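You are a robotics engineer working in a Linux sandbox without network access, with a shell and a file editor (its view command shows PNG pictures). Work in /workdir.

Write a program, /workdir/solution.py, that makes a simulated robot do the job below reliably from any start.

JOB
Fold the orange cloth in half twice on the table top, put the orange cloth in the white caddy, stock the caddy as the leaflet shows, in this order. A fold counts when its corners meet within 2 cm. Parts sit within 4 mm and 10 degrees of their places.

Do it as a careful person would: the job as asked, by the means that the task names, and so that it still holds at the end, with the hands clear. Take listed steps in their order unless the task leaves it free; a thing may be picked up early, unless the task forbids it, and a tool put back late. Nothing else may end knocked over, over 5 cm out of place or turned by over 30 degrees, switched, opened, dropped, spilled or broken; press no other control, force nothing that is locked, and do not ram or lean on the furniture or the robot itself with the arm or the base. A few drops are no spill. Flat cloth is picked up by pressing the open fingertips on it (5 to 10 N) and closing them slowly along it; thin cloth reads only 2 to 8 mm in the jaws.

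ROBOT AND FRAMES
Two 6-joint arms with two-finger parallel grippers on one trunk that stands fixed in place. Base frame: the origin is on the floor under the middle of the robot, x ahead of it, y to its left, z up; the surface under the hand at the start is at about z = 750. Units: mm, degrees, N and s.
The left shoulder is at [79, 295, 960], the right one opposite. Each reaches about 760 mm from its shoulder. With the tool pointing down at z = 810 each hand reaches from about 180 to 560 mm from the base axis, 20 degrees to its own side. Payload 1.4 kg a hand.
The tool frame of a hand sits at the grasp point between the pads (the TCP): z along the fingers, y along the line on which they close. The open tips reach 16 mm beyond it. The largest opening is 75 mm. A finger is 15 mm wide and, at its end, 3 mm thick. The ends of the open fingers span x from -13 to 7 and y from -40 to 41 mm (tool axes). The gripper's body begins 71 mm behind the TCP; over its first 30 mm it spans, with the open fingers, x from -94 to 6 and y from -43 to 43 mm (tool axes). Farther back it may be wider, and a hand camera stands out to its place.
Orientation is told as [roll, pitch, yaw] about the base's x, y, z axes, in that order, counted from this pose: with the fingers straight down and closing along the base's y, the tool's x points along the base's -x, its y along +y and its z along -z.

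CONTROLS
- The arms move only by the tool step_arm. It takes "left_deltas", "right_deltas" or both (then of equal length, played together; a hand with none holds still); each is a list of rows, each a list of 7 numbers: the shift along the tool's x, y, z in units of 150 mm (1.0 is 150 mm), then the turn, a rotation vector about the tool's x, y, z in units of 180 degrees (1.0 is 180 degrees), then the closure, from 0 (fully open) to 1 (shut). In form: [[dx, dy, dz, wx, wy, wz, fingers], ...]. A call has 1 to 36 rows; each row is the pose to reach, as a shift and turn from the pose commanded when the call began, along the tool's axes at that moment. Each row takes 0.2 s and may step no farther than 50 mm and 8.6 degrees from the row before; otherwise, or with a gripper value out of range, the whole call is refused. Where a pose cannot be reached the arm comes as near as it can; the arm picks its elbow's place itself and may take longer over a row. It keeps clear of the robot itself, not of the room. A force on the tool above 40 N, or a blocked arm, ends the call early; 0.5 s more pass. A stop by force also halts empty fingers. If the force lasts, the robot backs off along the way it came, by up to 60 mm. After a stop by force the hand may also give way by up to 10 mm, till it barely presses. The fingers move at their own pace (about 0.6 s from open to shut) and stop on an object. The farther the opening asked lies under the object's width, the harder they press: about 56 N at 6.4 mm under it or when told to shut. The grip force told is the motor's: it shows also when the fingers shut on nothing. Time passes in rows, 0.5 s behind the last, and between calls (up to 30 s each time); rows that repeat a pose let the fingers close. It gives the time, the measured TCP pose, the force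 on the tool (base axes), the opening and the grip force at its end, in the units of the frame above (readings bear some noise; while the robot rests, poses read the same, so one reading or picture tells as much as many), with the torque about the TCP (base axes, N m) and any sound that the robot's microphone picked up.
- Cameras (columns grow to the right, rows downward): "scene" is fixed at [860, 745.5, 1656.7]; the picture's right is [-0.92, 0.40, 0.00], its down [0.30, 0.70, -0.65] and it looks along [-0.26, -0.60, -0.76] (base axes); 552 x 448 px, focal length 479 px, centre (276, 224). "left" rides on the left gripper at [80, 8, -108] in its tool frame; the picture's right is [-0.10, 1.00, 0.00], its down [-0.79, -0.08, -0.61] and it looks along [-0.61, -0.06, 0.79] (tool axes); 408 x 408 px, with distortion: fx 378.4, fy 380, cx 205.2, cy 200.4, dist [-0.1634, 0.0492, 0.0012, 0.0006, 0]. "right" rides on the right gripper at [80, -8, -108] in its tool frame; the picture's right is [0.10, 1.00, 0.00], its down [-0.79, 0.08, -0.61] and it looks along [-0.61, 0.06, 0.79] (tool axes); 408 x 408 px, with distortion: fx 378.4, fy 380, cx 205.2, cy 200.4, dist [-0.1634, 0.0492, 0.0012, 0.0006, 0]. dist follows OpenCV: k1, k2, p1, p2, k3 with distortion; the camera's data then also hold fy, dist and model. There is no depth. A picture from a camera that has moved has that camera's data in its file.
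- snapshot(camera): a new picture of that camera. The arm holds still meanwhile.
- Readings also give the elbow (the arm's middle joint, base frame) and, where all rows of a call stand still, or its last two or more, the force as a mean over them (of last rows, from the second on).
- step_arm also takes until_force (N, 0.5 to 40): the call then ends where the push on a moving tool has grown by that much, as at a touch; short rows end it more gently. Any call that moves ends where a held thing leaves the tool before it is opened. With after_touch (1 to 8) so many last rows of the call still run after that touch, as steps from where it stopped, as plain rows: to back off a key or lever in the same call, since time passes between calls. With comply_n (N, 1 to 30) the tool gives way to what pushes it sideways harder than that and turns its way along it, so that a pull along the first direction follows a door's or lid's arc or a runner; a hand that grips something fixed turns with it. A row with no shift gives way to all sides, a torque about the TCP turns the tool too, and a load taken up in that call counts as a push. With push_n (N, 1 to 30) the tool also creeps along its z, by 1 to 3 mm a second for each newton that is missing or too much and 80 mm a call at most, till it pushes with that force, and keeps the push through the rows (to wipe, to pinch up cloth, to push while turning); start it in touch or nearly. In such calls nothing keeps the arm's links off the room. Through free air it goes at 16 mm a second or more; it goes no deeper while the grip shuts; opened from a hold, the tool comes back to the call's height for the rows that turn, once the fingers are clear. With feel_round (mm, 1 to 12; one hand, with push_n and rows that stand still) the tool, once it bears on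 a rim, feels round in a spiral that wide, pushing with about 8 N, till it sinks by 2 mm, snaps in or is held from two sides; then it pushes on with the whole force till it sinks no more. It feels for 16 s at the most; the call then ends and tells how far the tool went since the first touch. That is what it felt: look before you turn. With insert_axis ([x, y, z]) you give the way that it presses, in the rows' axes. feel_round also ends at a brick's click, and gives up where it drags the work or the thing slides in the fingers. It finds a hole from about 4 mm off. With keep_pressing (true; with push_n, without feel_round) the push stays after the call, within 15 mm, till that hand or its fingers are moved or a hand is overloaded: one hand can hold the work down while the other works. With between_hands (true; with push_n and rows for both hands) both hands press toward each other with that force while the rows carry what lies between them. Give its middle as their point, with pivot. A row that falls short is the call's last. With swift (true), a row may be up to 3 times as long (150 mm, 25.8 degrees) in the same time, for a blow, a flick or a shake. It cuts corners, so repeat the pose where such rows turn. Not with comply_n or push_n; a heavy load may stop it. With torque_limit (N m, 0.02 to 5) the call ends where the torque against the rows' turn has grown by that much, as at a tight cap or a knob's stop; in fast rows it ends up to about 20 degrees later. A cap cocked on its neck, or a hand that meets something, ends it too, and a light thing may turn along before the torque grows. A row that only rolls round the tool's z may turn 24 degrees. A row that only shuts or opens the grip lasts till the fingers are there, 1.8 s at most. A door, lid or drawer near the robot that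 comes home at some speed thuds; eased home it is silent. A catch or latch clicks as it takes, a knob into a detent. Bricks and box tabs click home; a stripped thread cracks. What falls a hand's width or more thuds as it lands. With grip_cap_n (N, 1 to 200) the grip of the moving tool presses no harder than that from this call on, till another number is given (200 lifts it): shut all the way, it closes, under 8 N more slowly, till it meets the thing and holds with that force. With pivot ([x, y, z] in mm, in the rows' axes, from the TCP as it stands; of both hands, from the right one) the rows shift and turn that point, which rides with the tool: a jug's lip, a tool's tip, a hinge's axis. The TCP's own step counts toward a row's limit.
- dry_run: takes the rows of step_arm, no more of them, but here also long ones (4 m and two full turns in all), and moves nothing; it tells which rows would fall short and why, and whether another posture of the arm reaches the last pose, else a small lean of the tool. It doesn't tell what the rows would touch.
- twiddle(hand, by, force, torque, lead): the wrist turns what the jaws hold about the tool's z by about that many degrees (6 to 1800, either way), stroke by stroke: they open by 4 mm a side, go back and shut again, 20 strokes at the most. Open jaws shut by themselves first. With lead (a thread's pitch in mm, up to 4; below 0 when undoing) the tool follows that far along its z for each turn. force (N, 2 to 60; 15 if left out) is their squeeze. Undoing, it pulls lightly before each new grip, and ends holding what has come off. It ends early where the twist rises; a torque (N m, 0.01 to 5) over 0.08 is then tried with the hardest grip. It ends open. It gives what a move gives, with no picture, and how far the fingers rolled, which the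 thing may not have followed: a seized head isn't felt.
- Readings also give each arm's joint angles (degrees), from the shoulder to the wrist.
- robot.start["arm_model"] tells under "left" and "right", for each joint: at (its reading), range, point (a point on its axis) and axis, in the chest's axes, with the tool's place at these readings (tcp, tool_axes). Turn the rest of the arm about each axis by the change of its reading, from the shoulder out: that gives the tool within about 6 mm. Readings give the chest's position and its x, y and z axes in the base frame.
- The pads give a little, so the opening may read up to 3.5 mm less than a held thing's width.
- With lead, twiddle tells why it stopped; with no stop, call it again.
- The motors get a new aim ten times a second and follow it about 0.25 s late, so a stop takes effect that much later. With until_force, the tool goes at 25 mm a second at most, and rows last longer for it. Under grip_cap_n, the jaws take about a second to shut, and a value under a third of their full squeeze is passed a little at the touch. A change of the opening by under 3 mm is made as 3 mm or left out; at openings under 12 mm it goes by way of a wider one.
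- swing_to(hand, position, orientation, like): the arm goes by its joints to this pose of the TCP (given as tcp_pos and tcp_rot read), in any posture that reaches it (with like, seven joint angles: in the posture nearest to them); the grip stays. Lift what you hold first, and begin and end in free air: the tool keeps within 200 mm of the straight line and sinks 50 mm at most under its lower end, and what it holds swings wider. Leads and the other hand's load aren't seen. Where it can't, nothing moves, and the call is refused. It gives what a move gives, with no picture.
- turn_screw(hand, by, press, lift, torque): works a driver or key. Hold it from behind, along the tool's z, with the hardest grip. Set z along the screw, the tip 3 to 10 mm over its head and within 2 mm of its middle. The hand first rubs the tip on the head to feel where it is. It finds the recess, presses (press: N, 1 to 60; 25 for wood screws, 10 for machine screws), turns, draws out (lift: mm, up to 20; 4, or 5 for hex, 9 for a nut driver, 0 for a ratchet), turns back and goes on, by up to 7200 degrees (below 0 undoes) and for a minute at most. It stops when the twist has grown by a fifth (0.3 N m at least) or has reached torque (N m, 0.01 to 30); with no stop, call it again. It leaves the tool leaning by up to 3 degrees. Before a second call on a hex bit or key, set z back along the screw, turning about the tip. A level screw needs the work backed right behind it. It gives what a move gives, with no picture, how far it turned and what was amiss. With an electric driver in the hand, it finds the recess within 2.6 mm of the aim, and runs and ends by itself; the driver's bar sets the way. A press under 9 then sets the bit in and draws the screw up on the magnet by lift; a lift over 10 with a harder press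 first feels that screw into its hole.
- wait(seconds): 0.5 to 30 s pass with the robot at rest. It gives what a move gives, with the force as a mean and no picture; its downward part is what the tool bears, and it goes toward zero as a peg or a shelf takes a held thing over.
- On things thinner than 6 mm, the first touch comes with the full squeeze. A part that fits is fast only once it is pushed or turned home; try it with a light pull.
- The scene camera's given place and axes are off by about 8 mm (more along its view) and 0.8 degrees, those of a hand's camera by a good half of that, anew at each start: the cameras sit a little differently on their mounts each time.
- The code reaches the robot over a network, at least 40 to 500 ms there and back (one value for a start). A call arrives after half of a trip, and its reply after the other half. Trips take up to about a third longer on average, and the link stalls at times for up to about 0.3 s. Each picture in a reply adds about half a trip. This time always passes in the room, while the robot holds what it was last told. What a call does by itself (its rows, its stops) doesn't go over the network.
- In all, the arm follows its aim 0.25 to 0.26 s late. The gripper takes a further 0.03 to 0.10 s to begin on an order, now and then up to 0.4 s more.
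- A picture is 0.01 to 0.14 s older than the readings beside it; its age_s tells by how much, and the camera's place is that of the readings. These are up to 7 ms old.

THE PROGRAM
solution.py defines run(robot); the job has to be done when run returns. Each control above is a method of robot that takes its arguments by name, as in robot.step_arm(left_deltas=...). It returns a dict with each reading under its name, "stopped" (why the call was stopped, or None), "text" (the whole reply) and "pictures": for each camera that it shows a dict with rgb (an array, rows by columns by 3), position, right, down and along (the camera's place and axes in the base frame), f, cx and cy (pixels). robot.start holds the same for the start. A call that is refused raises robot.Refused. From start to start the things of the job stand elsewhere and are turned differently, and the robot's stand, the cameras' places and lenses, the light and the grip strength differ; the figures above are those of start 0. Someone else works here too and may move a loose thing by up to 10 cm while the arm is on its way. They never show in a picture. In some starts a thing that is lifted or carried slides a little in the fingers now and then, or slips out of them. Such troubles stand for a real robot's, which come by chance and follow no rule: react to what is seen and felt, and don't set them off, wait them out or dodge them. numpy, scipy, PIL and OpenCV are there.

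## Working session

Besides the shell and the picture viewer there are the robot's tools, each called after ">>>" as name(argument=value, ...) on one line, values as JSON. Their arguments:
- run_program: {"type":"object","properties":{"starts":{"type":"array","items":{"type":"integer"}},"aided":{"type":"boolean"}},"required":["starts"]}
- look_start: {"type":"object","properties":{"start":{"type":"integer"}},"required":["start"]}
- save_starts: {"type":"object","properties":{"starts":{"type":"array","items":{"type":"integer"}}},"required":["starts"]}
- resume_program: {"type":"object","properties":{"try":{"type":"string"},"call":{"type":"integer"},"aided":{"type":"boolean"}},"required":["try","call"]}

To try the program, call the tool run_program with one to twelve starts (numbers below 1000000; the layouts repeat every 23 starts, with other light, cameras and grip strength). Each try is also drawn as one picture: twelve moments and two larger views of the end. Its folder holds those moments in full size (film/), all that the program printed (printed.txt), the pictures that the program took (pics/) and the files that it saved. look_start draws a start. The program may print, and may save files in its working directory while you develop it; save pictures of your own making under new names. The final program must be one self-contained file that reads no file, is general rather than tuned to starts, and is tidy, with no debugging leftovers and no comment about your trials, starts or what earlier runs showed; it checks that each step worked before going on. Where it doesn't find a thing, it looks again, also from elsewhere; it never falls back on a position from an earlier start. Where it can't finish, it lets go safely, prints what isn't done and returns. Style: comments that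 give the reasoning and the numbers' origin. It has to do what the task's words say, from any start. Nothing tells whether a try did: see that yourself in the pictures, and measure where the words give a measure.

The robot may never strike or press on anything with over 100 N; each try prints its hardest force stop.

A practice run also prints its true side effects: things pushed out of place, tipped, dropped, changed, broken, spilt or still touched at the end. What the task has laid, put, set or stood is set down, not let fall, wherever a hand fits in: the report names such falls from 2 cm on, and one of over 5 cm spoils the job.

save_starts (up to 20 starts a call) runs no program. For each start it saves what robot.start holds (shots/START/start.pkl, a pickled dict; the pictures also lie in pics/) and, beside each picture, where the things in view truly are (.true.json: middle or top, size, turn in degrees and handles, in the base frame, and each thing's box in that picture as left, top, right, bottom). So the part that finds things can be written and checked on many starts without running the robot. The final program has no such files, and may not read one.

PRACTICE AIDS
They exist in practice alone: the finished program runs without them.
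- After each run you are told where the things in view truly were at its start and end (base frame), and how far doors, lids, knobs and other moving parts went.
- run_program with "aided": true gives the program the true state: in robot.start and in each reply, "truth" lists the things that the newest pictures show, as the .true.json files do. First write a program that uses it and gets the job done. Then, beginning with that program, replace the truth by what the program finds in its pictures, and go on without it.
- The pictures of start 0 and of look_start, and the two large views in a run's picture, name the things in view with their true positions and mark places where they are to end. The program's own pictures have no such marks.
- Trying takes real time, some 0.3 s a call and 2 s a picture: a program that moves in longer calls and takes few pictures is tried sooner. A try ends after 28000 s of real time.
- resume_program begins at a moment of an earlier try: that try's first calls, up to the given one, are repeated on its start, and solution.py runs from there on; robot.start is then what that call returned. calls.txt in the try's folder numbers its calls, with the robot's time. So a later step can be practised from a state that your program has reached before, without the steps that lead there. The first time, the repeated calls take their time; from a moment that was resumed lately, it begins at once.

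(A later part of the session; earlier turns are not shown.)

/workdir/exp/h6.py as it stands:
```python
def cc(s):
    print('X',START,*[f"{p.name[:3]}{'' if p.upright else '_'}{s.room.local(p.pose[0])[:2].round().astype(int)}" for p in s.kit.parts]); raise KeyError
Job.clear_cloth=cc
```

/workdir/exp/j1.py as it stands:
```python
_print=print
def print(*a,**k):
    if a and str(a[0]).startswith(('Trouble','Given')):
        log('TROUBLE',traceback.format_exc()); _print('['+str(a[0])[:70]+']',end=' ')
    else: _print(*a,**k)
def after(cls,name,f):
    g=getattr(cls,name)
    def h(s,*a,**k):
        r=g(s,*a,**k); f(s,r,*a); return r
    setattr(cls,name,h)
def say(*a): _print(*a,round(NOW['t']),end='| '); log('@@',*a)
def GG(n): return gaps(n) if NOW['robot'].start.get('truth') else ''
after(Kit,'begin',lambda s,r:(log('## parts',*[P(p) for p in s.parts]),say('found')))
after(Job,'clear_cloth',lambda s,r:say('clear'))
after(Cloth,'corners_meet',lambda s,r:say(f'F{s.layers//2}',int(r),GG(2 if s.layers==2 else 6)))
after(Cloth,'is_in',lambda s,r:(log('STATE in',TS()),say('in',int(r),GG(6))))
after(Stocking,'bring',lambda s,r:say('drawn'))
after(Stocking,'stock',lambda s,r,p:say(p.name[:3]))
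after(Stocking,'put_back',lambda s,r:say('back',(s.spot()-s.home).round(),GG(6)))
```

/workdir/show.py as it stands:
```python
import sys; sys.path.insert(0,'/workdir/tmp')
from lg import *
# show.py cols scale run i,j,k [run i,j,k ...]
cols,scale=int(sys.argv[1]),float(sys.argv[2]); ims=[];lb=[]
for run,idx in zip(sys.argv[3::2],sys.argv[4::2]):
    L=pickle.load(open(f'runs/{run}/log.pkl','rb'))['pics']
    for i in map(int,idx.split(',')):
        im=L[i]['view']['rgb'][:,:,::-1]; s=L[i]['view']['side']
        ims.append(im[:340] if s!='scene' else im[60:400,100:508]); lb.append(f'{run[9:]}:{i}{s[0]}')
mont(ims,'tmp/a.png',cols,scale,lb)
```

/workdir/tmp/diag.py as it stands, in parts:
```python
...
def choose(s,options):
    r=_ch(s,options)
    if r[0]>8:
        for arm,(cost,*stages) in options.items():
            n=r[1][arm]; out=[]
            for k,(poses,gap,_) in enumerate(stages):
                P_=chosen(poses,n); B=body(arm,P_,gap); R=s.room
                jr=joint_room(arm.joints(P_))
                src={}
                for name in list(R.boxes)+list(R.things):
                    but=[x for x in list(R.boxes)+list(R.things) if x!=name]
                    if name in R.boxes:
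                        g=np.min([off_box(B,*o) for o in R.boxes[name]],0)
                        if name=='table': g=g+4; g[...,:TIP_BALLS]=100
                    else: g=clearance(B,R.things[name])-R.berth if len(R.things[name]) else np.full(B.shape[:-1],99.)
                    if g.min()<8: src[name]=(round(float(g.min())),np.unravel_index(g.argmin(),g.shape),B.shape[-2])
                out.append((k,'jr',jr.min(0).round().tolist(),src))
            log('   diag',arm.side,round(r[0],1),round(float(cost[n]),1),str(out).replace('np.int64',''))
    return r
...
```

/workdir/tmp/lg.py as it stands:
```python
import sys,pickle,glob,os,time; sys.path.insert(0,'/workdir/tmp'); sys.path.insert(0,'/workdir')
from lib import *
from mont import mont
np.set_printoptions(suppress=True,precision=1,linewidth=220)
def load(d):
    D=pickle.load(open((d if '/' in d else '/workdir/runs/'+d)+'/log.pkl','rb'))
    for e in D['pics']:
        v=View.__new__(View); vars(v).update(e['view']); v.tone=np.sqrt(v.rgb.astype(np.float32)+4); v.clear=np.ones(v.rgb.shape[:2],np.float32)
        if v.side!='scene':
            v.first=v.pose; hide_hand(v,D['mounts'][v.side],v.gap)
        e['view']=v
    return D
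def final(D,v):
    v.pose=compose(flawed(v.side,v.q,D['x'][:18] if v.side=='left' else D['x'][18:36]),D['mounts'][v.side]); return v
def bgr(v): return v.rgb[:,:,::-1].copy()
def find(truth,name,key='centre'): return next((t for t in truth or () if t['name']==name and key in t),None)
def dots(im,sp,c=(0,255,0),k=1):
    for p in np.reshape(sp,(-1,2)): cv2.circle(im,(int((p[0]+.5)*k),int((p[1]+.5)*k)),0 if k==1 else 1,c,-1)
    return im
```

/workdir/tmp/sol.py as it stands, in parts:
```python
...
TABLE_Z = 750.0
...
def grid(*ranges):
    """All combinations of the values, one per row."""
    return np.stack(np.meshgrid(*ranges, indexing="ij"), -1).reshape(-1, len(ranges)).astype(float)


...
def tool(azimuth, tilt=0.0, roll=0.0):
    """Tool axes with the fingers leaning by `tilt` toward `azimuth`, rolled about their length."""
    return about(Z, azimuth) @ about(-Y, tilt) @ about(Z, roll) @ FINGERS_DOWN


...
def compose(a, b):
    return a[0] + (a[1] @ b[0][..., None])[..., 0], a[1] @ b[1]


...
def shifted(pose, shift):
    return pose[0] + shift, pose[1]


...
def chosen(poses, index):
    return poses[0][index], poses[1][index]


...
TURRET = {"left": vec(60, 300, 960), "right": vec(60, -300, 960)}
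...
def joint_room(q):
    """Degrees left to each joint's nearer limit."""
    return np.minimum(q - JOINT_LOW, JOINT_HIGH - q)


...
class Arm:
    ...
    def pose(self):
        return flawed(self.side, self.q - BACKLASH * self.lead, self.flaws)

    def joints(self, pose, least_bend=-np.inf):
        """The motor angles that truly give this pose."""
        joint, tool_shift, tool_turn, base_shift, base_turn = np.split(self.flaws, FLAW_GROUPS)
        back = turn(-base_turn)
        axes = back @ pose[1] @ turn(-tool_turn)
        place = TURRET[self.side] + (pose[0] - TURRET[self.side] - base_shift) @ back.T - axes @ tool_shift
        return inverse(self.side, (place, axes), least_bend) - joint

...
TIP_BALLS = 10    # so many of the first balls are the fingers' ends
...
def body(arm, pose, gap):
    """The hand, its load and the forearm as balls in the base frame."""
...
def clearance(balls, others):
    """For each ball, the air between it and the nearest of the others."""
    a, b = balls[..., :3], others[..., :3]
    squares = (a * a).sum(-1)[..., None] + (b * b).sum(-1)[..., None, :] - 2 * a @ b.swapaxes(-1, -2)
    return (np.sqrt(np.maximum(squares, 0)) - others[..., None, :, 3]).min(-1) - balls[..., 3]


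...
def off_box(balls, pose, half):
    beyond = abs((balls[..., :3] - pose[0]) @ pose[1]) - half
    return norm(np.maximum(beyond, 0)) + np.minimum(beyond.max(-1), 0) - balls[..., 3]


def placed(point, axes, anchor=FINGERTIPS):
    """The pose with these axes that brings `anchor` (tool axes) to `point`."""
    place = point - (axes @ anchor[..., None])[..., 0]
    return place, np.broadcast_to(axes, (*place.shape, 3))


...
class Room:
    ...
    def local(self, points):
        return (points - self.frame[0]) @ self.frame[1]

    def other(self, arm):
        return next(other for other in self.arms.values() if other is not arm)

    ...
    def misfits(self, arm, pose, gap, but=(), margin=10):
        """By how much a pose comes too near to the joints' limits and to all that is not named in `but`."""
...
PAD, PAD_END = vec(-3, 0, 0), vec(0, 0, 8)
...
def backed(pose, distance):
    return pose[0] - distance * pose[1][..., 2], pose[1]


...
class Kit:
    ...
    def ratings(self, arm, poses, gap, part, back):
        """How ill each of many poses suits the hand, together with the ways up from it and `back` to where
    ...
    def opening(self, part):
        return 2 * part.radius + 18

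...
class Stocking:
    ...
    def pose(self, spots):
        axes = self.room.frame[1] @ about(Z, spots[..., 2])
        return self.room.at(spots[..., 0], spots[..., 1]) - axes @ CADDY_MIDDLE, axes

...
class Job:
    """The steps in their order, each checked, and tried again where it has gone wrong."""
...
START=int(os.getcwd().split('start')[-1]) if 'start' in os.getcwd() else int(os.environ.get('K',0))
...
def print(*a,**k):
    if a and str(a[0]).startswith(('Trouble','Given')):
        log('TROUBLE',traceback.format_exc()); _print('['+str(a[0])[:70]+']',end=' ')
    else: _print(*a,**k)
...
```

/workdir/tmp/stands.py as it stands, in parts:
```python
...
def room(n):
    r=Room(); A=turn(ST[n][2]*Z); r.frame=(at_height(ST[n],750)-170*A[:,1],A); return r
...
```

```bash
cd /workdir; cat exp/fakes.py; cat mk.sh; sed -n 1,75p src/60_parts.py
```

```text
import json,glob
def _truth():
    T=[]
    for f in glob.glob(f'/workdir/shots/{START}/pics/*.true.json'): T+=json.load(open(f))['things']
    return T
def _begin(s):
    for side,arm in s.arms.items(): arm.swing(PARKED[side])
    c=find(_truth(),'white caddy','top') or find(json.load(open('/workdir/shots/20/pics/000_scene.true.json'))['things'],'white caddy','top')
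    s.guess(s.CADDY,np.r_[c['top'][:2],c['yaw']],np.eye(3)); s.room.frame=s.caddy
    s.guess(s.EDGE,np.r_[carried(s.caddy,-170*Y)[:2],c['yaw']],np.eye(3)); return []
Survey.begin=_begin
_TN=dict(zip(OUTLINES,('sealed blue spray','small refill bottle','small water bottle','orange funnel','neck brush')))
def _rec(s,part,views):
    t=find(_truth(),_TN[part.name])
    if t is None: return s.room.at(*{'spray':(560,110),'refill bottle':(500,60),'water bottle':(500,130),'funnel':(500,210),'brush':(563,205)}[part.name],6),np.eye(3)
    c=vec(*t['centre'])
    if t['tilt']<30: return at_height(c,756),np.eye(3)
    d=s.room.frame[1][:,0]*np.sign(s.room.local(c)[0]-500); return at_height(c,750+part.radius)-d*part.length/2,along(d)
Kit.recognise=lambda *a:(_rec(*a),True)
Kit.see_places=lambda s:setattr(s,"level",s.room.at(*grid((520,550,640,670),(60,100,140,180),(3,)).T))
Part.fit=lambda s,v,pose,*a:((pose[0]-(5*Z if len(a)>2 and a[0][0]==3 else 0),pose[1]),.6)
sight_caddy=lambda *a:None
_g=grip
def grip(o,**k):
    r=_g(o,**k)
    for a,rows in o.items():
        if rows[-1]==0:
            P=[p for p in NOW['K'].parts if p.pose is not None and clearance(np.r_[a.pose[0],0][None],p.balls())[0]<6]
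            if P: a.gap=2*P[0].radius-1.5
    return r
_ki=Kit.__init__
def _kinit(s,*a): NOW['K']=s; _ki(s,*a)
Kit.__init__=_kinit
Stocking.sight_seat=lambda s,p,*a:s.seat(p)
def _meas(s,depth=60):
    g=NOW.pop('goal',None)
    if g is not None: s.corners=g
    elif s.layers==1: s.corners=vec((160,10),(403,45))
    S=s.survey; S.look(min(s.kit.arms,key=lambda a:norm(s.room.at(*s.corners.mean(0))-TURRET[a.side])),s.room.at(*s.corners.T),340)
Cloth.measure=_meas
_dr=Cloth.drag
def _drag(s,a,b):
    _dr(s,a,b); import inspect; NOW['goal']=inspect.currentframe().f_back.f_locals['goals']
Cloth.drag=_drag
cloth_corner=lambda *a:None
Cloth.has_moved=lambda *a:False
_ci=Cloth.__init__
def _cinit(s,*a): NOW['C']=s; _ci(s,*a)
Cloth.__init__=_cinit
_g2=grip
def grip(o,**k):
    r=_g2(o,**k)
    for a,rows in o.items():
        if rows[-1]==0 and loc(fingertips(a))[1]<8 and 'C' in NOW: a.gap=NOW["C"].top*.45
    return r
Cloth.corners_meet=lambda s:(s.measure(),True)[1]
_isin=Cloth.is_in
Cloth.is_in=lambda s:(_isin(s),True)[1]
#!/bin/bash
# mk.sh [exp/file.py] : tmp/sol.py = all modules + debug helpers (+ experiment); tmp/lib.py = modules alone
cat src/*.py > tmp/lib.py
cat src/*.py exp/dbg.py exp/hooks.py $@ exp/tail.py > tmp/sol.py


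# ------------------------------------------------------------------ seeing the parts

# The parts' colours by the range of their hue, their least saturation and their least chroma (of 255).
# The funnel's amber lies just between the cloth (hue 19) and the wood (hue 26, but dull and dark).
HUES = {"yellow": (35, 60, 0.45, 20), "red": (348, 369, 0.45, 20), "blue": (200, 233, 0.25, 12),
        "green": (120, 168, 0.3, 10), "amber": (20.3, 32, 0.66, 48)}
COLOURS = [*HUES, "white"]
BOARD = 6.0    # the height of the grey board on which most parts stand


def bottle(colour):
    return [(0, 16.3, "white"), (2, 18, "white"), (18.5, 18, colour), (21.4, 18, "white"), (41.7, 18, colour),
            (51, 18, "white"), (58, 18, "white"), (73.5, 10, None), (74.2, 11.2, colour), (89, 11.2, colour)]


# The parts in the leaflet's order, which is also that of the holes. All are round. Their outlines
# were measured in their pictures: (height, radius, colour from there up).
OUTLINES = {
    "spray": [(1, 13.3, "yellow"), (17, 13.3, None), (17, 15.5, "blue"), (20, 15.5, "white"), (41.2, 15.5, "blue"),
              (51.2, 15.5, None), (51.2, 13.3, "yellow"), (62, 13.3, None), (70, 11, "blue"), (88, 11, None),
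              (92, 7, "blue"), (112, 7, None), (116, 7, None)],
    "refill bottle": bottle("yellow"),
    "water bottle": bottle("red"),
    "funnel": [(0, 4, "amber"), (31.5, 5, "amber"), (51, 23, "amber"), (62, 23, "amber")],
    "brush": [(0, 6.2, "green"), (33, 6.2, "green"), (70, 6.2, "green"), (78, 4.5, None), (79, 6.5, None),
              (113, 6.5, None)]}


def ramp(value, middle, width):
    return np.clip((value - middle) / width + 0.5, 0, 1)


def likeness(view, pale=False):
    """How well each pixel fits each colour, from 0 to 1. What is `pale` has a quarter less saturation."""
    if pale or not hasattr(view, "likeness"):
        hue, saturation, value = cv2.split(cv2.cvtColor(cv2.GaussianBlur(view.tone ** 2, (0, 0), 0.7), cv2.COLOR_RGB2HSV))
        view.likeness = {name: ramp(-abs(wrap(hue - (low + high) / 2)), (low - high) / 2, (high - low) / 5)
                         * ramp(saturation, least * (1 - pale / 4), 0.12) * ramp(saturation * value, chroma, chroma / 2)
                         for name, (low, high, least, chroma) in HUES.items()}
        view.likeness["white"] = ramp(-saturation, -0.27, 0.12) * ramp(value, 70, 100)
    return view.likeness


def along(axis):
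    """Axes whose z is `axis`."""
    side = unit(np.cross(np.where(abs(axis[..., 2:]) > 0.9, Y, -Z), axis))
    return np.stack([side, np.cross(axis, side), axis], -1)


class Part:
    """A part's shape, and its pose: that of the middle of its foot, with z along its length."""

    def __init__(self, name):
        self.name, self.pose = name, None
        self.level = BOARD / 2    # the height of what it rests on
        *sizes, self.colours = zip(*OUTLINES[name])
        self.heights, self.radii = np.array(sizes, float)
        self.length, self.radius = self.heights[-1], self.radii.max()
        self.slim = self.radii[0] < 10    # it stands only in a hole, or barely
        self.bands = [(*self.heights[i:i + 2], *self.radii[i:i + 2], colour)
                      for i, colour in enumerate(self.colours[:-1]) if colour]

    @property
    def upright(self):
        return self.pose[1][2, 2] > 0.9

    def resting(self, place, axis):
        """The pose, standing or lying, in which the part rests at a place with its length about along `axis`."""
        if axis[..., 2].max() > 0.7:
            return at_height(place, TABLE_Z + self.level), along(Z + 0 * axis)
        # Lying, a slim part's foot and its widest place touch the table.
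        low = self.radii[0] if self.slim else self.radius
        rise = np.arctan2(self.radius - low, self.heights[self.radii.argmax()])
```

```bash
cd /workdir; ./mk.sh exp/h6.py; time (python fake.py $(seq 0 11) | grep -a "^X" > tmp/x1 & python fake.py $(seq 12 22) | grep -a "^X" > tmp/x2; wait); cat tmp/x1 tmp/x2
```

```text
X 0 spr[453  46] ref[484 129] wat[530  87] fun[499 198] bru[564 187]
X 1 spr[560  96] ref[480 125] wat[448  34] fun[481 218] bru[547 218]
X 2 spr[540 145] ref[554  78] wat[499  79] fun[455  41] bru[547 215]
X 3 spr[484 132] ref[546  61] wat[457  78] fun[507 200] bru[571 183]
X 4 spr[582 162] ref_[436 125] wat[516 128] fun[494 219] bru[559 220]
X 5 spr[569 145] ref_[453 116] wat[530  26] fun[451 227] bru[576 215]
X 6 spr_[442  78] ref[478 135] wat[540  52] fun[522 200] bru[586 186]
X 7 spr_[580  89] ref[519 132] wat[520  67] fun[459 207] bru[561 207]
X 8 spr[581 134] ref[516 142] wat[537  71] fun[449 244] bru[575 203]
X 9 spr_[600  92] ref[576 157] wat[475  75] fun[454 246] bru[558 205]
X 10 spr_[590 184] ref_[437 118] wat[552  57] fun[476 206] bru[540 218]
X 11 spr_[602  92] ref[499 133] wat[531  63] fun[450  70] bru[569 204]
X 12 spr[462 236] ref[575  84] wat[470 143] fun[452  31] bru[559 202]
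X 13 spr[567 150] ref[584  79] wat_[448 159] fun[508 225] bru[574 219]
X 14 spr_[441  19] ref[474 102] wat_[607 148] fun[449 236] bru[558 205]
X 15 spr_[586 186] ref_[436  47] wat_[598 103] fun[479 211] bru[545 217]
X 16 spr[574 167] ref_[433 150] wat[474  55] fun[492 212] bru[557 210]
X 17 spr[477  59] ref[447 124] wat[562  74] fun[456 188] bru[521 202]
X 18 spr[558 140] ref[462  58] wat[525  67] fun[455 251] bru[573 183]
X 19 spr[541 172] ref[554  97] wat[482  59] fun[457 137] bru[547 224]
X 20 spr[590 133] ref_[450 114] wat[497  52] fun[497 202] bru[562 212]
X 21 spr[574 116] ref_[600  56] wat[491  41] fun[480 116] bru[559 187]
X 22 spr[592 149] ref[456  59] wat[457 153] fun[489 217] bru[555 212]
real	0m1.912s
user	0m3.320s
sys	0m0.189s
```

```bash
cd /workdir; ./mk.sh exp/j1.py; time (python fake.py 7 9 10 11 > tmp/x1 2>&1 & python fake.py 14 15 21 5 > tmp/x2 2>&1; wait); cat tmp/x1 tmp/x2 | sed 's/\[[0-9, ]*\]//g' | cut -c1-600
```

```text
found 12| clear 34| s 2.7 2.7 s 5.4 s 10.8 in 0  253| drawn 277| spr 384| ref 409| wat 437| fun 464| bru 494| back [0. 0. 0.]  517| The job is done.
7 time 520 cpu 17.1
found 14| clear 14| s 2.7 2.7 s 5.4 s 10.8 in 0  226| drawn 249| [Trouble: no hand can take the lying spray] [Trouble: no hand can take the lying spray] [Trouble: no room can be made around the spray] [Trouble: no hand can take the lying spray] [Trouble: no room can be made around the spray] [Trouble: no hand can take the lying spray] [Trouble: no room can be made around the spray] ref 321| wat 373| fun 423| bru 449| back [-0. -0.  0.]  477| Not done: spray in its hole
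9 time 480 cpu 20.8
found 13| clear 45| s 2.7 2.7 s 5.4 s 10.8 in 0  271| drawn 295| [Trouble: no hand can take the lying spray] [Trouble: no room can be made around the spray] [Trouble: no hand can take the lying spray] [Trouble: no room can be made around the spray] [Trouble: no hand can take the lying spray] [Trouble: no room can be made around the spray] [Trouble: no hand can take the lying spray] ref 326| wat 358| [Trouble: the right arm cannot reach [389.  81. 872.]] [Trouble: the right arm cannot reach [395.  80. 870.]] [Trouble: the right arm cannot reach [396.  79. 868.]] [Trouble: the right arm cannot r
10 time 648 cpu 36.5
found 14| clear 35| s 2.7 2.7 s 5.4 s 10.8 in 0  245| drawn 269| [Trouble: no hand can take the lying spray] [Trouble: no room can be made around the spray] [Trouble: no hand can take the lying spray] [Trouble: no room can be made around the spray] [Trouble: no hand can take the lying spray] [Trouble: no room can be made around the spray] [Trouble: no hand can take the lying spray] ref 320| wat 372| fun 403| bru 436| back [0. 0. 0.]  464| Not done: spray in its hole
11 time 467 cpu 18.0
found 13| clear 43| s 2.7 2.7 s 5.4 s 10.8 in 0  268| drawn 291| spr 321| ref 351| wat 460| fun 488| bru 522| back [-0.  0. -0.]  544| The job is done.
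14 time 548 cpu 17.7
found 14| clear 40| s 2.7 2.7 s 5.4 s 10.8 in 0  252| drawn 276| [Trouble: no hand can take the lying spray] [Trouble: no hand can take the lying spray] [Trouble: no room can be made around the spray] [Trouble: no hand can take the lying spray] [Trouble: no room can be made around the spray] [Trouble: no hand can take the lying spray] [Trouble: no room can be made around the spray] ref 333| wat 426| fun 453| bru 479| back [-0.  0. -0.]  507| Not done: spray in its hole
15 time 510 cpu 35.1
found 14| clear 41| s 2.7 2.7 s 5.4 s 10.8 in 0  280| drawn 304| spr 332| ref 390| wat 419| fun 444| bru 472| back [-0.  0. -0.]  496| The job is done.
21 time 498 cpu 13.6
found 12| clear 64| s 2.7 2.7 s 5.4 s 10.8 in 0  284| drawn 308| spr 336| ref 364| wat 392| fun 422| bru 452| back [-0. -0.  0.]  476| The job is done.
5 time 483 cpu 12.6
real	1m34.103s
user	2m44.525s
sys	0m8.074s
```

```bash
cd /workdir; cat > exp/h7.py <<'E'
def why(room,arm,pose,gap,but):
    balls=body(arm,pose,gap); out={}
    q=arm.joints(pose); out['joint']=(joint_room(q).argmin(),round(joint_room(q).min()))
    for n,t in room.things.items():
        if n not in but:
            c=clearance(balls,t)
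            if c.min()<10: out[n]=(int(c.argmin()),round(c.min()))
    for n,bs in room.boxes.items():
        for b in bs:
            c=off_box(balls,*b)
            if n=='table': c=c+4; c[:TIP_BALLS]=100
            if c.min()<10 and n not in but: out[n]=(int(c.argmin()),round(c.min()))
    return out
def cc(s):
    kit=s.kit; room=s.room
    print('X',START,'turret',room.local(TURRET['right']).round(),room.local(TURRET['left']).round())
    for part in kit.parts:
        if part.upright or room.local(part.pose[0])[0]<520: continue
        print(' ',part.name,room.local(part.pose[0]).round())
        for name,tilts,heights in (('above',np.r_[-130:-49:10,50:131:10],(14,27,40,52)),('aslant',np.arange(-65,66,5),(41,53))):
          for arm in kit.arms:
            grips=grid(heights,tilts,np.arange(0,360,9)); local=placed(grips[:,:1]*Z,tool(grips[:,2],grips[:,1]),PAD_END)
            poses=compose(part.pose,local); gap=kit.opening(part); but=(part.name,room.other(arm).side)
            r=kit.ratings(arm,poses,gap,part,65)
            m=np.hstack([room.misfits(arm,p,w,but) for p,w in ((poses,gap),(shifted(poses,50*Z),gap),(backed(poses,65),gap+20))]).max(1)
            tips=body(arm,poses,gap)[:,:TIP_BALLS]; m+=100*((tips[...,2]-tips[...,3]).min(1)<TABLE_Z+3)
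            i=m.argmin(); p=chosen(poses,i)
            if m[i]<30: print('   ',name,arm.side,np.isfinite(r).sum(),round(m[i],1),grips[i],why(room,arm,p,gap,but),why(room,arm,shifted(p,50*Z),gap,but),why(room,arm,backed(p,65),gap+20,but))
    raise KeyError
Job.clear_cloth=cc
E
./mk.sh exp/h7.py; python fake.py 7 9 10 11 14 15 21 2>&1 | grep -av "time\|Traceback\|File\|^    [a-z]* *[a-z]*(\|KeyError" | sed 's/np.int64//g' | cut -c1-260
```

```text
X 7 turret [930. 111. 210.] [ 506. -313.  210.]
  spray [580.  89.  16.]
    above left 8 0.0 [14. 90. 81.] {'joint': ((3), 28)} {'joint': ((3), 20)} {'joint': ((3), 15)}
    above right 0 2.0 [ 14. -70. 270.] {'joint': ((2), 47), 'refill bottle': (31, 4), 'water bottle': (30, 6), 'beam': (58, 4)} {'joint': ((2), 50)} {'joint': ((2), 46)}
X 9 turret [829.  62. 210.] [ 405. -362.  210.]
  spray [600.  92.  16.]
    above left 5 0.0 [  27. -100.  279.] {'joint': ((5), 9)} {'joint': ((5), 9)} {'joint': ((5), 10)}
    above right 5 0.0 [  27. -100.  279.] {'joint': ((2), 45)} {'joint': ((3), 42)} {'joint': ((3), 38)}
X 10 turret [880. 112. 210.] [ 455. -312.  210.]
  spray [590. 184.  16.]
    above left 6 0.0 [14. 90. 99.] {'joint': ((2), 34)} {'joint': ((3), 28)} {'joint': ((3), 28)}
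    above right 0 2.1 [ 40. -70. 270.] {'joint': ((2), 28), 'brush': (31, 4), 'beam': (58, 10)} {'joint': ((2), 33)} {'joint': ((2), 30)}
    aslant right 1 2.0 [ 41. -65. 270.] {'joint': ((2), 23), 'beam': (58, 4)} {'joint': ((2), 28)} {'joint': ((2), 24)}
X 11 turret [829.  62. 210.] [ 405. -362.  210.]
  spray [602.  92.  16.]
    above left 0 3.6 [ 14. 120.  90.] {'joint': ((3), 46), 'refill bottle': (58, 1), 'water bottle': (58, 9), 'funnel': (58, -1), 'beam': (31, 1)} {'joint': ((3), 38)} {'joint': ((3), 36)}
    above right 0 6.4 [  52. -100.  270.] {'joint': ((2), 38), 'water bottle': (30, -9), 'beam': (38, 3)} {'joint': ((2), 42), 'beam': (20, 7)} {'joint': ((3), 39), 'beam': (2, 8)}
X 14 turret [880. 112. 210.] [ 455. -312.  210.]
  water bottle [607. 148.  18.]
    above left 11 0.0 [ 52. 120.  81.] {'joint': ((3), 25)} {'joint': ((3), 16)} {'joint': ((3), 11)}
    above right 4 0.7 [ 14. -90. 279.] {'joint': ((2), 49), 'brush': (33, 8), 'holder': (11, 8)} {'joint': ((3), 48)} {'joint': ((3), 44)}
X 15 turret [829.  62. 210.] [ 405. -362.  210.]
  spray [586. 186.  16.]
    above left 0 7.5 [  40. -110.  279.] {'joint': ((5), 15), 'funnel': (31, 1), 'brush': (33, -13), 'holder': (17, 4)} {'joint': ((2), 11), 'brush': (33, -13)} {'joint': ((5), 17), 'brush': (23, -6)}
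    above right 1 1.7 [ 52. -70. 270.] {'joint': ((2), 22), 'brush': (31, 8), 'beam': (58, 5)} {'joint': ((2), 27)} {'joint': ((2), 25)}
    aslant right 1 1.4 [ 41. -65. 270.] {'joint': ((2), 20), 'brush': (31, 6), 'beam': (58, 8)} {'joint': ((2), 25)} {'joint': ((2), 22)}
  water bottle [598. 103.  18.]
    above left 42 0.0 [  14. -120.  261.] {'joint': ((5), 17)} {'joint': ((5), 17)} {'joint': ((3), 18)}
    above right 39 0.0 [  14. -120.  261.] {'joint': ((3), 27)} {'joint': ((3), 19)} {'joint': ((3), 13)}
X 21 turret [ 910. -233.  210.] [ 310. -233.  210.]
  refill bottle [600.  56.  18.]
    above left 30 0.0 [14. 80. 90.] {'joint': ((3), 24)} {'joint': ((3), 16)} {'joint': ((3), 11)}
    above right 34 0.0 [ 14. -90. 279.] {'joint': ((3), 49)} {'joint': ((3), 40)} {'joint': ((3), 38)}
    aslant left 0 29.7 [41. 65. 99.] {'joint': ((2), -12)} {'joint': ((3), -15)} {'joint': ((2), -24)}
    aslant right 68 0.0 [ 41. -65. 279.] {'joint': ((2), 54)} {'joint': ((2), 57)} {'joint': ((2), 52)}
```

```bash
cd /workdir; grep -a "@@\|Trouble\|Cramped\|Crowded\|## \(plan \|take\|lay_out\|set_down\|make_room\|free_spots\|release\|in_hand\|setting\|parts\)" runs/065_start2590/log.txt | grep -av "raise\|File" | sed 's/array//g; s/ \+/ /g' | cut -c1-260 | awk '{k=$3 $4 $5 $6; if(k!=p) print; p=k}' | head -32;  awk '$1>335 && $1<385' runs/065_start2590/log.txt | grep -av "^ *File\|^    \| route \|vantage\|choose" | cut -c1-170 | head -30
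```

```text
 41.3 c22 ## parts (([437.4, 36.6, 15.5]), ([0.5, 0.9, 0. ])) (([473.2, 102.9, 6. ]), ([0., 0., 1.])) (([602.9, 147.7, 18. ]), ([-0.7, -0.8, 0. ])) (([451.4, 231.3, 3. ]), ([0., 0., 1.])) (([553.9, 202.9, 6. ]), ([0., 0., 1.]))
 41.3 c22 @@ found
 41.3 c22 ## plan spray ('left', 55, ([-1., -6., 58.]), ([639.8, 220.4, 0. ])) 0.3s
 64.6 c32 ## in_hand True [36.3 -0.7 48.2] -124.7 [646.5 223.3 19.4] 0.1s
 72.5 c38 @@ clear
 156.9 c79 @@ F1 1 [2, 2]
 226.7 c110 @@ F2 1 [3, 16, 11, 3, 6, 13]
 261.2 c130 @@ in 1 [1, 8, 13, 5, 4, 14]
 291.5 c146 @@ drawn
 291.5 c146 ## plan spray ('right', 13, ([-3., 0., 57.]), ([382.1, 236.2, 4. ])) 0.1s
 305.8 c155 ## in_hand True [12.5 -0.5 59.5] -169.9 [377.6 239.7 82.4] 0.1s
<run_path>.Trouble: the hand cannot set the spray down as it holds it
 315.8 c159 ## in_hand True [12.6 -0.5 59.4] -169.8 [320. 205.5 126.6] 0.1s
<run_path>.Trouble: the hand cannot set the spray down as it holds it
 315.8 c160 ## in_hand True [12.7 -0.5 59.4] -169.7 [320. 205.6 126.7] 0.1s
<run_path>.Trouble: the hand cannot set the spray down as it holds it
 315.8 c161 ## in_hand True [12.6 -0.7 59.3] -169.9 [319.8 205.6 126.8] 0.1s
<run_path>.Trouble: the hand cannot set the spray down as it holds it
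 315.8 c162 ## in_hand True [12.6 -0.8 59.2] -169.9 [319.8 205.6 126.9] 0.1s
<run_path>.Trouble: the hand cannot set the spray down as it holds it
 315.8 c163 ## in_hand True [12.6 -0.9 59.2] -169.9 [319.7 205.6 127. ] 0.1s
<run_path>.Trouble: the hand cannot set the spray down as it holds it
 315.8 c164 ## in_hand True [12.6 -1.1 59.2] -169.9 [319.5 205.5 127.1] 0.1s
<run_path>.Trouble: the hand cannot set the spray down as it holds it
 315.8 c165 ## in_hand True [12.7 -1.1 59.2] -169.9 [319.6 205.5 127.2] 0.1s
 325.4 c168 ## in_hand True [12.3 -1.1 59.2] -170.4 [533.3 70.7 32.6] 0.1s
 333.5 c174 ## plan refill bottle ('left', 0, ([-3., 0., 57.]), ([381.7, 186.9, 4. ])) 0.2s
 353.8 c184 ## in_hand True [-7.2 0. 57.3] 178.7 [380.5 181.7 63.2] 0.1s
 369.4 c196 @@ ref
 369.4 c196 ## plan water bottle None 0.1s
<run_path>.Cramped: no hand can take the lying water bottle
 369.4 c196 ## plan spray ('left', 13, ([-3., 0., 57.]), ([464.7, 102.7, 6. ])) 0.2s
 337.2 c175   go r 13 [882. 355. 237.] e [-2.1 -3.1  2.8] [-0.4 -0.1 -0.7] F [ 0.7 -1.1 -0.1] gap 63.2  
 340.8 c176   go l 15 [476.2  97.1 108.8] e [-2.9  1.1 -2.2] [ 0.6  0.3 -0.5] F [-1.5  3.4 -1.1] gap 75.0  
 340.8 c177 PIC 58 left stock
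 340.8 c177 ## check refill bottle 0.5 [464.7 102.7   6. ] [4.1 5.6 0. ] 6.0 0.1s
 342.5 c178   go l 4 [469.1  98.9  62.8] e [-0.8 -0.4 -2.2] [-0.2  0.1  0.2] F [-0.1  0.   1.4] gap 54.0  
 343.9 c179   go l 4 [467.  100.7  44.4] e [ 1.8 -0.3 -2.6] [ 0.1 -0.2 -0.1] F [0.2 0.1 0.3] gap 54.0  
 344.9 c180   go l 2 [468.4  97.   46.7] e [-1.6  1.3 -0.3] [ 0.2  0.3 -0.2] F [ 1.6 -1.6 -0.4] gap 54.0  
 346.7 c181   grip [('l', 0, 34.6)] {'grip_cap_n': 45} 
 348.5 c182   go l 6 [468.8  94.   90.2] e [ 0.2  0.8 -2.2] [0.2 0.3 0.2] F [-1.  -0.2 -1.4] gap 34.6  
 353.8 c183   go l 23 [372.2 184.7 107.1] e [ -1.3   1.5 -10.2] [0.8 0.9 0.3] F [ 2.6 -2.5  0.3] gap 34.6  
 353.8 c184 PIC 59 left stock
 353.8 c184 ## in_hand True [-7.2  0.  57.3] 178.7 [380.5 181.7  63.2] 0.1s
 353.8 c184 ## sight_seat (array([-0.4, -0.7, -0. ]), array([382.5, 187.1,   4. ])) 0.0s
 355.3 c185   go l 2 [374.9 186.4  92.2] e [-0.8  0.  -5.3] [ 0.2  0.7 -0.1] F [ 3.9 -3.5 -0.9] gap 34.6  
 355.3 c186 PIC 60 left stock
 355.3 c186 ## in_hand True [-7.2 -0.1 57.3] 178.7 [383.2 184.7  50.4] 0.1s
 355.3 c186 ## sight_seat (array([-0.8, -1.4, -0. ]), array([383.3, 187.3,   4. ])) 0.0s
 357.0 c187   go l 4 [375.7 185.8  80.4] e [-1.5  0.5 -4.1] [ 0.2  0.2 -0.1] F [ 2.1 -1.2 -1.3] gap 34.6  
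 358.8 c188   go l 6 [374.8 189.3  85.9] e [ 0.5 -0.8 -1.1] [-0.  -0.2  0.1] F [ 0.   0.2 -0.5] gap 34.6  
 360.5 c189   go l 5 [374.4 186.1  83.6] e [-0.4  0.9 -2.6] [0.  0.1 0.3] F [ 1.4 -1.4 -0.9] gap 34.6  
 362.3 c190   go l 6 [374.8 187.7  70.1] e [ 0.8 -1.3  3.6] [-0.5 -0.2  0. ] F [ 1.6 -2.   0.3] gap 34.6  
 364.3 c191   go l 7 [375.  188.3  48.5] e [ 0.2 -0.5  8.9] [-0.4 -0.2  0. ] F [-0.9 -0.6  0.4] gap 34.6  
 365.3 c192   go l 2 [375.1 188.1  46.9] e [-0.2  0.1 -1.5] [-0.1 -0.   0. ] F [-0.5 -1.   0.1] gap 34.6  
 366.8 c193   grip [('l', np.float64(48.0), 47.6)]  
 368.4 c194   go l 5 [374.7 187.7  81.7] e [1.  0.  2.3] [-0.3 -0.3  0. ] F [ 0.   0.3 -1.3] gap 47.6  
 369.4 c195   go l 2 [375.5 188.1 105.9] e [ 1.3 -0.7 -1.8] [-0.3 -0.3 -0.1] F [ 0.   0.4 -1.1] gap 67.6  
 369.4 c196 PIC 61 left stock
 369.4 c196 ## sight_seat (array([-1.3, -1. , -0. ]), array([383.3, 186.6,   4. ])) 0.0s
 369.4 c196 ## sits refill bottle True 0.1s
 369.4 c196 @@ ref
```

```bash
cd /workdir; grep -a "@@\|Trouble\|Cramped\|Crowded\|stopped\|## \(plan \|take\|lay_out\|set_down\|make_room\|free_spots\|release\|in_hand\|setting\|parts\)" runs/065_start2583/log.txt | grep -av "raise\|File" | sed 's/array//g; s/ \+/ /g' | cut -c1-200 | awk '{k=$3 $4 $5 $6; if(k!=p) print; p=k}' | head -50
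```

```text
 47.6 c22 ## parts (([586.9, 102.3, 15.5]), ([-0.9, -0.5, 0. ])) (([523. , 130.8, 6. ]), ([0., 0., 1.])) (([524.9, 66.2, 6. ]), ([0., 0., 1.])) (([466. , 204.2, 6. ]), ([0., 0., 1.])) (([566.1, 203.5,
 47.6 c22 @@ found
 47.6 c22 ## plan water bottle ('right', 13, ([-3., 0., 56.]), ([669.6, 190.1, 0. ])) 0.5s
 64.8 c29 go r 11 [667.2 189.7 81.3] e [0.9 1.9 1.4] [ 0.1 -0.4 0. ] F [1.1 0.9 1.2] gap 0.9 stopped in row 11 (right hand): the held thing left the tool; the commanded pose is now the measured one 
<run_path>.Trouble: the right hand was stopped on its way: stopped in row 11 (right hand): the held thing left the tool; the commanded pose is now the measured one
 75.1 c35 ## plan water bottle None 0.2s
 137.0 c60 ## in_hand True [32.2 -0.1 31.7] -124.9 [669.3 160. 26.1] 0.1s
 146.5 c66 @@ clear
 299.1 c129 @@ F1 1 [7, 13]
 427.4 c185 @@ F2 1 [6, 3, 5, 12, 6, 12]
 467.0 c204 go l 5 [190.2 0.9 24.6] e [-3.9 -1.6 -0.3] [-0.5 0.6 -0.4] F [ 0.8 -1.5 -1.8] gap 9.7 stopped in row 5 (left hand): the held thing left the tool; the commanded pose is now the measured one
 487.5 c214 @@ in 1 [23, 17, 6, 11, 14, 23]
 519.3 c230 @@ drawn
 519.3 c230 ## plan spray None 0.2s
 519.3 c230 ## plan spray ('left', -40, ([-1., -5., 59.]), ([580. , 50.4, 0. ])) 0.6s
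 519.3 c230 ## plan spray None 0.3s
<run_path>.Cramped: no hand can take the lying spray
 519.3 c230 ## plan refill bottle ('right', 13, ([-3., 0., 56.]), ([660.4, 220.9, 0. ])) 0.3s
 541.1 c240 ## in_hand True [ 9.3 -0. 55.5] -168.7 [658.3 224.8 23.3] 0.1s
 550.3 c246 ## plan spray None 0.2s
 550.3 c246 ## plan spray ('left', -55, ([-0., -7., 58.]), ([619.7, 40.9, 0. ])) 0.3s
 550.3 c246 ## plan spray ('right', 50, ([-1., -6., 58.]), ([525.4, 66.1, 6. ])) 0.7s
 550.3 c246 ## plan spray None 0.3s
 550.3 c246 ## plan spray ('left', 60, ([-0., -7., 45.]), ([525.4, 66.1, 6. ])) 0.5s
 550.3 c246 ## plan spray ('right', -55, ([-1., -6., 58.]), ([523. , 131.8, 6. ])) 0.2s
 550.3 c246 ## plan spray None 0.2s
 550.3 c246 ## plan spray ('left', -90, ([-0., -8., 27.]), ([585.9, 105.6, 17.5])) 0.7s
 610.2 c270 ## in_hand True [31.4 0.1 37.2] -116.4 [534.8 70.9 25.1] 0.1s
 619.7 c276 ## plan spray ('left', 26, ([-2., -1., 57.]), ([395.6, 239.9, 4. ])) 0.2s
 642.0 c287 ## in_hand True [17.7 -0.1 51.6] -158.3 [393.8 240.7 76.1] 0.1s
 644.1 c289 ## in_hand True [17.6 -0.2 51.6] -158.4 [399.4 235.4 57.4] 0.1s
 658.0 c297 @@ spr
 658.0 c297 ## plan refill bottle ('left', 26, ([ 0., 3., 56.]), ([395.8, 190.9, 4. ])) 0.1s
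 675.1 c306 ## in_hand True [15.5 0.2 49.4] -154.7 [394. 189.9 72.2] 0.1s
 689.5 c315 ## in_hand True [15.8 0.4 43.6] -158.9 [397.3 186.3 41.3] 0.1s
 705.4 c324 @@ ref
 705.4 c324 ## plan water bottle ('left', 13, ([-3., 0., 56.]), ([395.9, 140. , 4. ])) 0.2s
 720.5 c331 go l 13 [465.8 144.6 146.6] e [-46.3 -52.8 31.6] [ 1.9 2.7 17.4] F [-0.6 -0.3 -1.2] gap 0.0 stopped in row 8 (left hand): the held thing left the tool; the commanded pose is now the measur
<run_path>.Trouble: the left hand was stopped on its way: stopped in row 8 (left hand): the held thing left the tool; the commanded pose is now the measured one
<run_path>.Trouble: not found: water bottle
1062.5 c468 ## plan funnel ('left', 13, ([-2., 2., 61.]), ([396.1, 84.1, 4. ])) 0.2s
1086.6 c477 ## plan funnel None 0.0s
<run_path>.Cramped: no hand can take the funnel and set it down
<run_path>.Trouble: no room can be made around the funnel
1086.6 c477 ## plan funnel None 0.0s
1086.6 c477 ## plan funnel ('left', -55, ([-2., -6., 67.]), ([396.1, 84.1, 4. ])) 0.1s
1086.6 c477 ## plan funnel None 0.1s
1086.6 c477 ## plan funnel ('right', 60, ([ 2., -7., 66.]), ([396.1, 84.1, 4. ])) 0.1s
1086.6 c477 ## plan funnel None 0.1s
1086.6 c477 ## plan funnel ('right', -40, ([-2., -5., 68.]), ([396.1, 84.1, 4. ])) 0.1s
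```

```bash
cd /workdir; awk '$1>291 && $1<316' runs/065_start2590/log.txt | grep -av "^ *File\|^    \|vantage\|choose" | cut -c1-170 | head -24; awk '$1>706 && $1<760' runs/065_start2583/log.txt | grep -av "^ *File\|^    \|vantage\|choose" | cut -c1-170 | head -40
```

```text
 291.5 c145   go l 11 [256.6  69.6 182.3] e [0.7 0.6 1.5] [-0.3 -0.2  0.6] F [-0.4 -1.  -1.1] gap 75.0  
 291.5 c146 PIC 45 left locate
 291.5 c146 see_caddy True 0.08s
 291.5 c146 ## locate [283.5 141.4 -90.5] 0.2s
 291.5 c146 @@ drawn
 291.5 c146 ## plan spray ('right', 13, array([-3.,  0., 57.]), array([382.1, 236.2,   4. ])) 0.1s
 291.5 c146 route (14, np.float64(0.0)) 0.00s
 294.3 c147   go r 9 [655.4 215.9 132.1] e [-1.7 -2.8 -1. ] [-0.8  1.   0.6] F [-0.1  0.6  1.2] gap 69.0  
 294.3 c148 PIC 46 right stock
 294.3 c148 ## check spray 0.43 [632.4 220.8   0. ] [-4.1 10.1 -3.5] 0.0 0.1s
 296.4 c149   go r 6 [640.9 213.5  56.7] e [-5.6 -1.  -2.1] [-0.2  0.8  0.4] F [-0.9  0.7  0.8] gap 49.2  
 297.8 c150   go r 4 [637.1 219.   39.5] e [-3.  -2.  -1.8] [-0.4  0.9  0.1] F [0.2 0.9 1. ] gap 49.2  
 298.8 c151   go r 2 [631.1 221.9  44.7] e [ 2.7 -0.   3.4] [ 0.3 -0.9  0.1] F [ 1.5  0.4 -0.4] gap 49.2  
 300.6 c152   grip [('r', 0, 29.2)] {'grip_cap_n': 45} 
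 302.4 c153   go r 6 [628.9 221.9  90.7] e [1.6 0.2 0.9] [ 0.  -0.  -0.1] F [-0.6 -0.2 -1.2] gap 29.2  
 302.4 c153 route (19, np.float64(0.0)) 0.02s
 305.8 c154   go r 13 [379.5 238.7 126.3] e [1.8 0.2 5.5] [-0.1 -0.4 -0. ] F [-3.3 -2.2 -1.5] gap 29.2  
 305.8 c155 PIC 47 right stock
 305.8 c155 ## in_hand True [12.5 -0.5 59.5] -169.9 [377.6 239.7  82.4] 0.1s
 305.8 c155 ## sight_seat None 0.0s
 305.8 c155 route (27, np.float64(0.2)) 0.01s
 305.8 c155 route (14, np.float64(0.0)) 0.00s
 310.8 c156   go l 20 [ 205.  -302.6  236.4] e [ 0.  -2.3  2.1] [ 0.1 -0.4 -0.3] F [1.6 0.4 0.5] gap 75.0  
 310.8 c156 route (27, np.float64(0.2)) 0.01s
 709.5 c325   go l 13 [689.7 127.1 100. ] e [-3.9  2.4 -3.3] [ 0.8  1.1 -1.2] F [ 0.9 -0.5  0.3] gap 73.6  
 709.5 c326 PIC 84 left stock
 709.5 c326 ## check water bottle 0.69 [669.  141.1   0. ] [4.5 7.1 0. ] 0.0 0.1s
 711.7 c327   go l 4 [671.8 137.1  59.4] e [0.5 0.9 1.6] [-0.2 -0.1  0.2] F [-0.6  0.1  0.5] gap 54.2  
 713.3 c328   go l 4 [670.4 141.6  39.4] e [ 0.6 -1.4 -0.9] [-0.1 -0.1  0.1] F [-0.6 -1.2  0.2] gap 54.2  
 715.3 c329   grip [('l', 0, 34.6)] {'grip_cap_n': 45} 
 717.4 c330   go l 6 [668.9 141.5  81.2] e [ 0.3  1.9 -2.9] [0.8 0.4 0.1] F [-0.1  0.5 -2.9] gap 34.6  
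 717.4 c330 route (21, np.float64(0.0)) 0.01s
 720.5 c331   go l 13 [465.8 144.6 146.6] e [-46.3 -52.8  31.6] [ 1.9  2.7 17.4] F [-0.6 -0.3 -1.2] gap 0.0 stopped in row 8 (left hand): the held thing left the tool; th
 720.5 c331 TROUBLE Traceback (most recent call last):
 720.5 c331 route (9, np.float64(0.0)) 0.01s
 723.0 c332   go l 8 [415.2  33.2 261.8] e [-0.7  0.8  3.3] [-0.9  0.1  0.4] F [ 1.7 -1.  -0.3] gap 75.1  
 723.0 c333 PIC 85 left stock
 723.0 c333 route (30, np.float64(0.0)) 0.01s
 729.0 c334   go l 23 [570.  -83.7 388. ] e [-4.5  3.1  4.6] [-0.7 -1.3 -1.1] F [ 0.6 -0.2  0.2] gap 75.1  
 729.0 c335 PIC 86 left stock
 729.0 c335 ## check water bottle -1.0 [58. -8.  3.] [0. 0. 0.] 3.0 0.0s
 729.0 c335 ## check water bottle 0.01 [58.3 -8.1  3. ] [-0.3 -0.1  0. ] 3.0 0.0s
 729.0 c335 ## check water bottle 0.07 [522.3 -32.9  21. ] [0.8 7.6 0. ] 3.0 0.0s
 729.0 c335 ## check water bottle 0.06 [529.9 -32.4  21. ] [-4.3  1.9  0. ] 3.0 0.0s
 729.0 c335 route (11, np.float64(0.0)) 0.01s
 732.9 c336   go l 10 [540.2  60.5 232.5] e [ 0.4 -2.8 -1.9] [-0.2 -0.  -0.5] F [-0.9  0.9 -0.5] gap 75.1  
 732.9 c337 PIC 87 left stock
 732.9 c337 ## check water bottle 0.05 [361.  129.9   3. ] [-3.6 -0.6  0. ] 3.0 0.0s
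 732.9 c337 ## check water bottle 0.03 [359.2 132.    3. ] [-0.9 -0.8  0. ] 3.0 0.0s
 732.9 c337 ## check water bottle 0.06 [357.1 128.7   3. ] [-1.6  3.   0. ] 3.0 0.0s
 732.9 c337 ## check water bottle 0.07 [375.9 181.7  21. ] [-0.2  0.6  0. ] 3.0 0.0s
 732.9 c337 ## check water bottle 0.07 [375.2 179.3  21. ] [-1.3  2.8  0. ] 3.0 0.0s
 732.9 c337 ## check water bottle 0.07 [374.8 182.3  21. ] [1.1 0.9 0. ] 3.0 0.0s
 732.9 c337 route (26, np.float64(0.0)) 0.01s
 738.1 c338   go l 16 [267.5  36.2 256.1] e [ 1.8 -1.1 -2.5] [-0.3 -0.3  0.9] F [-2.6  0.4 -1.4] gap 75.1  
 738.1 c339 PIC 88 left stock
 738.1 c339 ## check water bottle 0.05 [361.  129.9   3. ] [-3.6 -0.6  0. ] 3.0 0.0s
 738.1 c339 ## check water bottle 0.03 [359.2 132.    3. ] [-0.9 -0.8  0. ] 3.0 0.0s
 738.1 c339 ## check water bottle 0.06 [357.1 128.7   3. ] [-1.6  3.   0. ] 3.0 0.0s
 738.1 c339 ## check water bottle 0.03 [358.8 140.    3. ] [ 5.1 -6.3  0. ] 3.0 0.0s
 738.1 c339 ## check water bottle 0.06 [375.9 180.6  21. ] [ 1.9 -1.5  0. ] 3.0 0.0s
 738.1 c339 ## check water bottle 0.06 [376.1 177.   21. ] [-0.8  1.   0. ] 3.0 0.0s
 738.1 c339 ## check water bottle 0.07 [374.8 181.6  21. ] [ 3.4 -1.4  0. ] 3.0 0.0s
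 738.1 c339 ## check water bottle 0.1 [378.5 177.4  21. ] [-2.2 -1.1  0. ] 3.0 0.0s
```

View /workdir/runs/065_start2583/film.png

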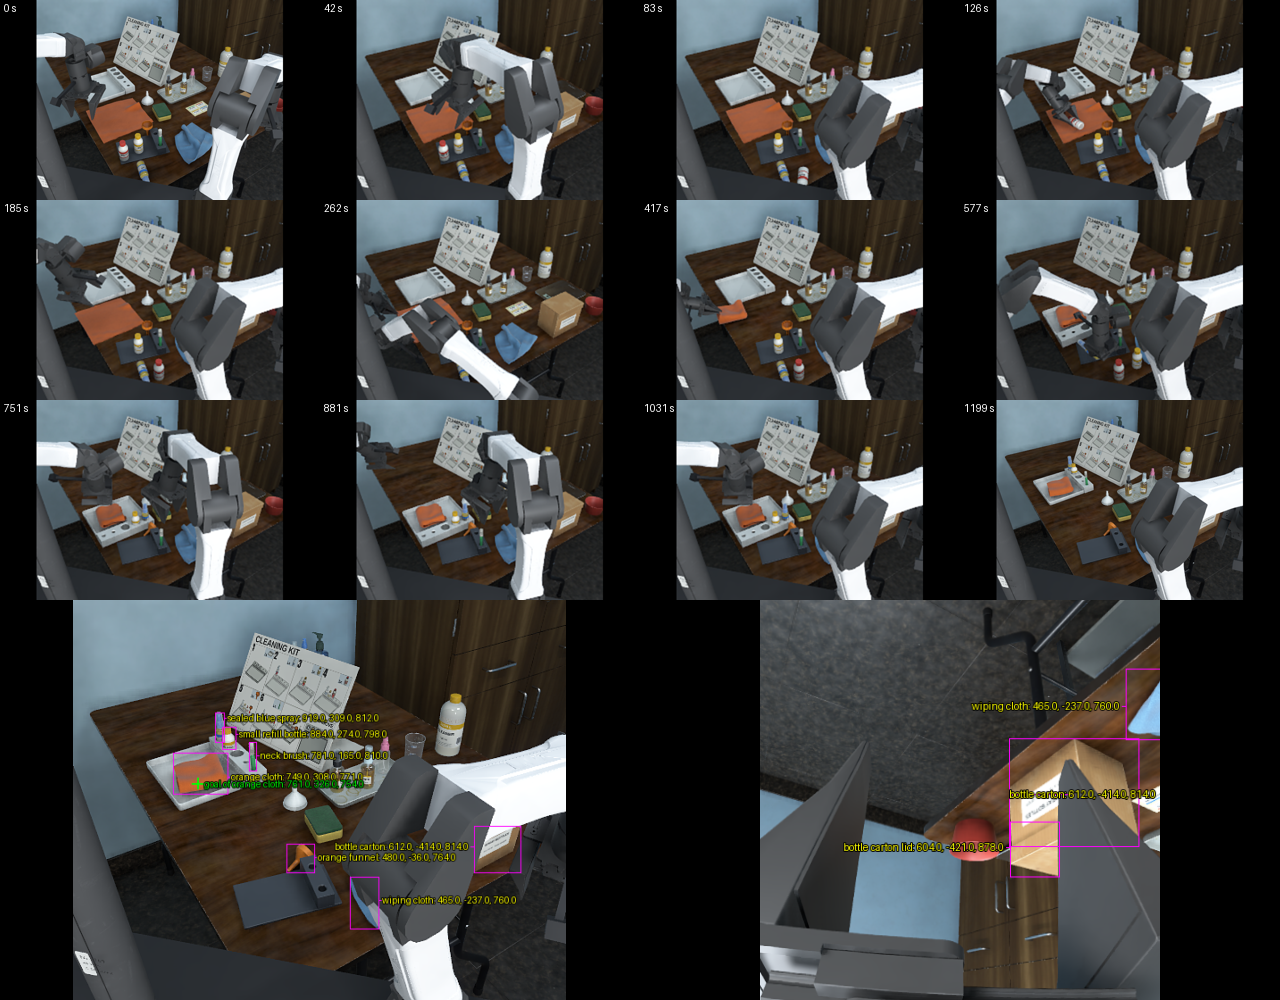

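```bash
cd /workdir; awk '$1>310 && $1<316' runs/065_start2590/log.txt | grep -av "^    \|vantage\|choose" | cut -c1-170 | head -8; grep -a -A22 "315.8 c158 TROUBLE" runs/065_start2590/log.txt | grep -a "File" | cut -c1-150 | head; python show.py 3 1 065_start2590 47,48,49
```

```text
 310.8 c156   go l 20 [ 205.  -302.6  236.4] e [ 0.  -2.3  2.1] [ 0.1 -0.4 -0.3] F [1.6 0.4 0.5] gap 75.0  
 310.8 c156 route (27, np.float64(0.2)) 0.01s
 315.8 c157   go r 22 [332.1 192.7 167.1] e [ -2.7  -2.7 -12.5] [-0.9  1.6 -0.6] F [ 2.1  3.1 -0.2] gap 29.2  
 315.8 c158 PIC 48 right locate
 315.8 c158 see_caddy True 0.08s
 315.8 c158 ## locate [283.7 140.9 -90.4] 0.2s
 315.8 c158 TROUBLE Traceback (most recent call last):
 315.8 c159 PIC 49 right recover
  File "solution.py", line 2649, in attempt
  File "solution.py", line 2863, in h
  File "solution.py", line 2620, in stock
  File "solution.py", line 2546, in insert
  File "solution.py", line 1652, in setting
  File "solution.py", line 2649, in attempt
  File "solution.py", line 2863, in h
  File "solution.py", line 2620, in stock
```

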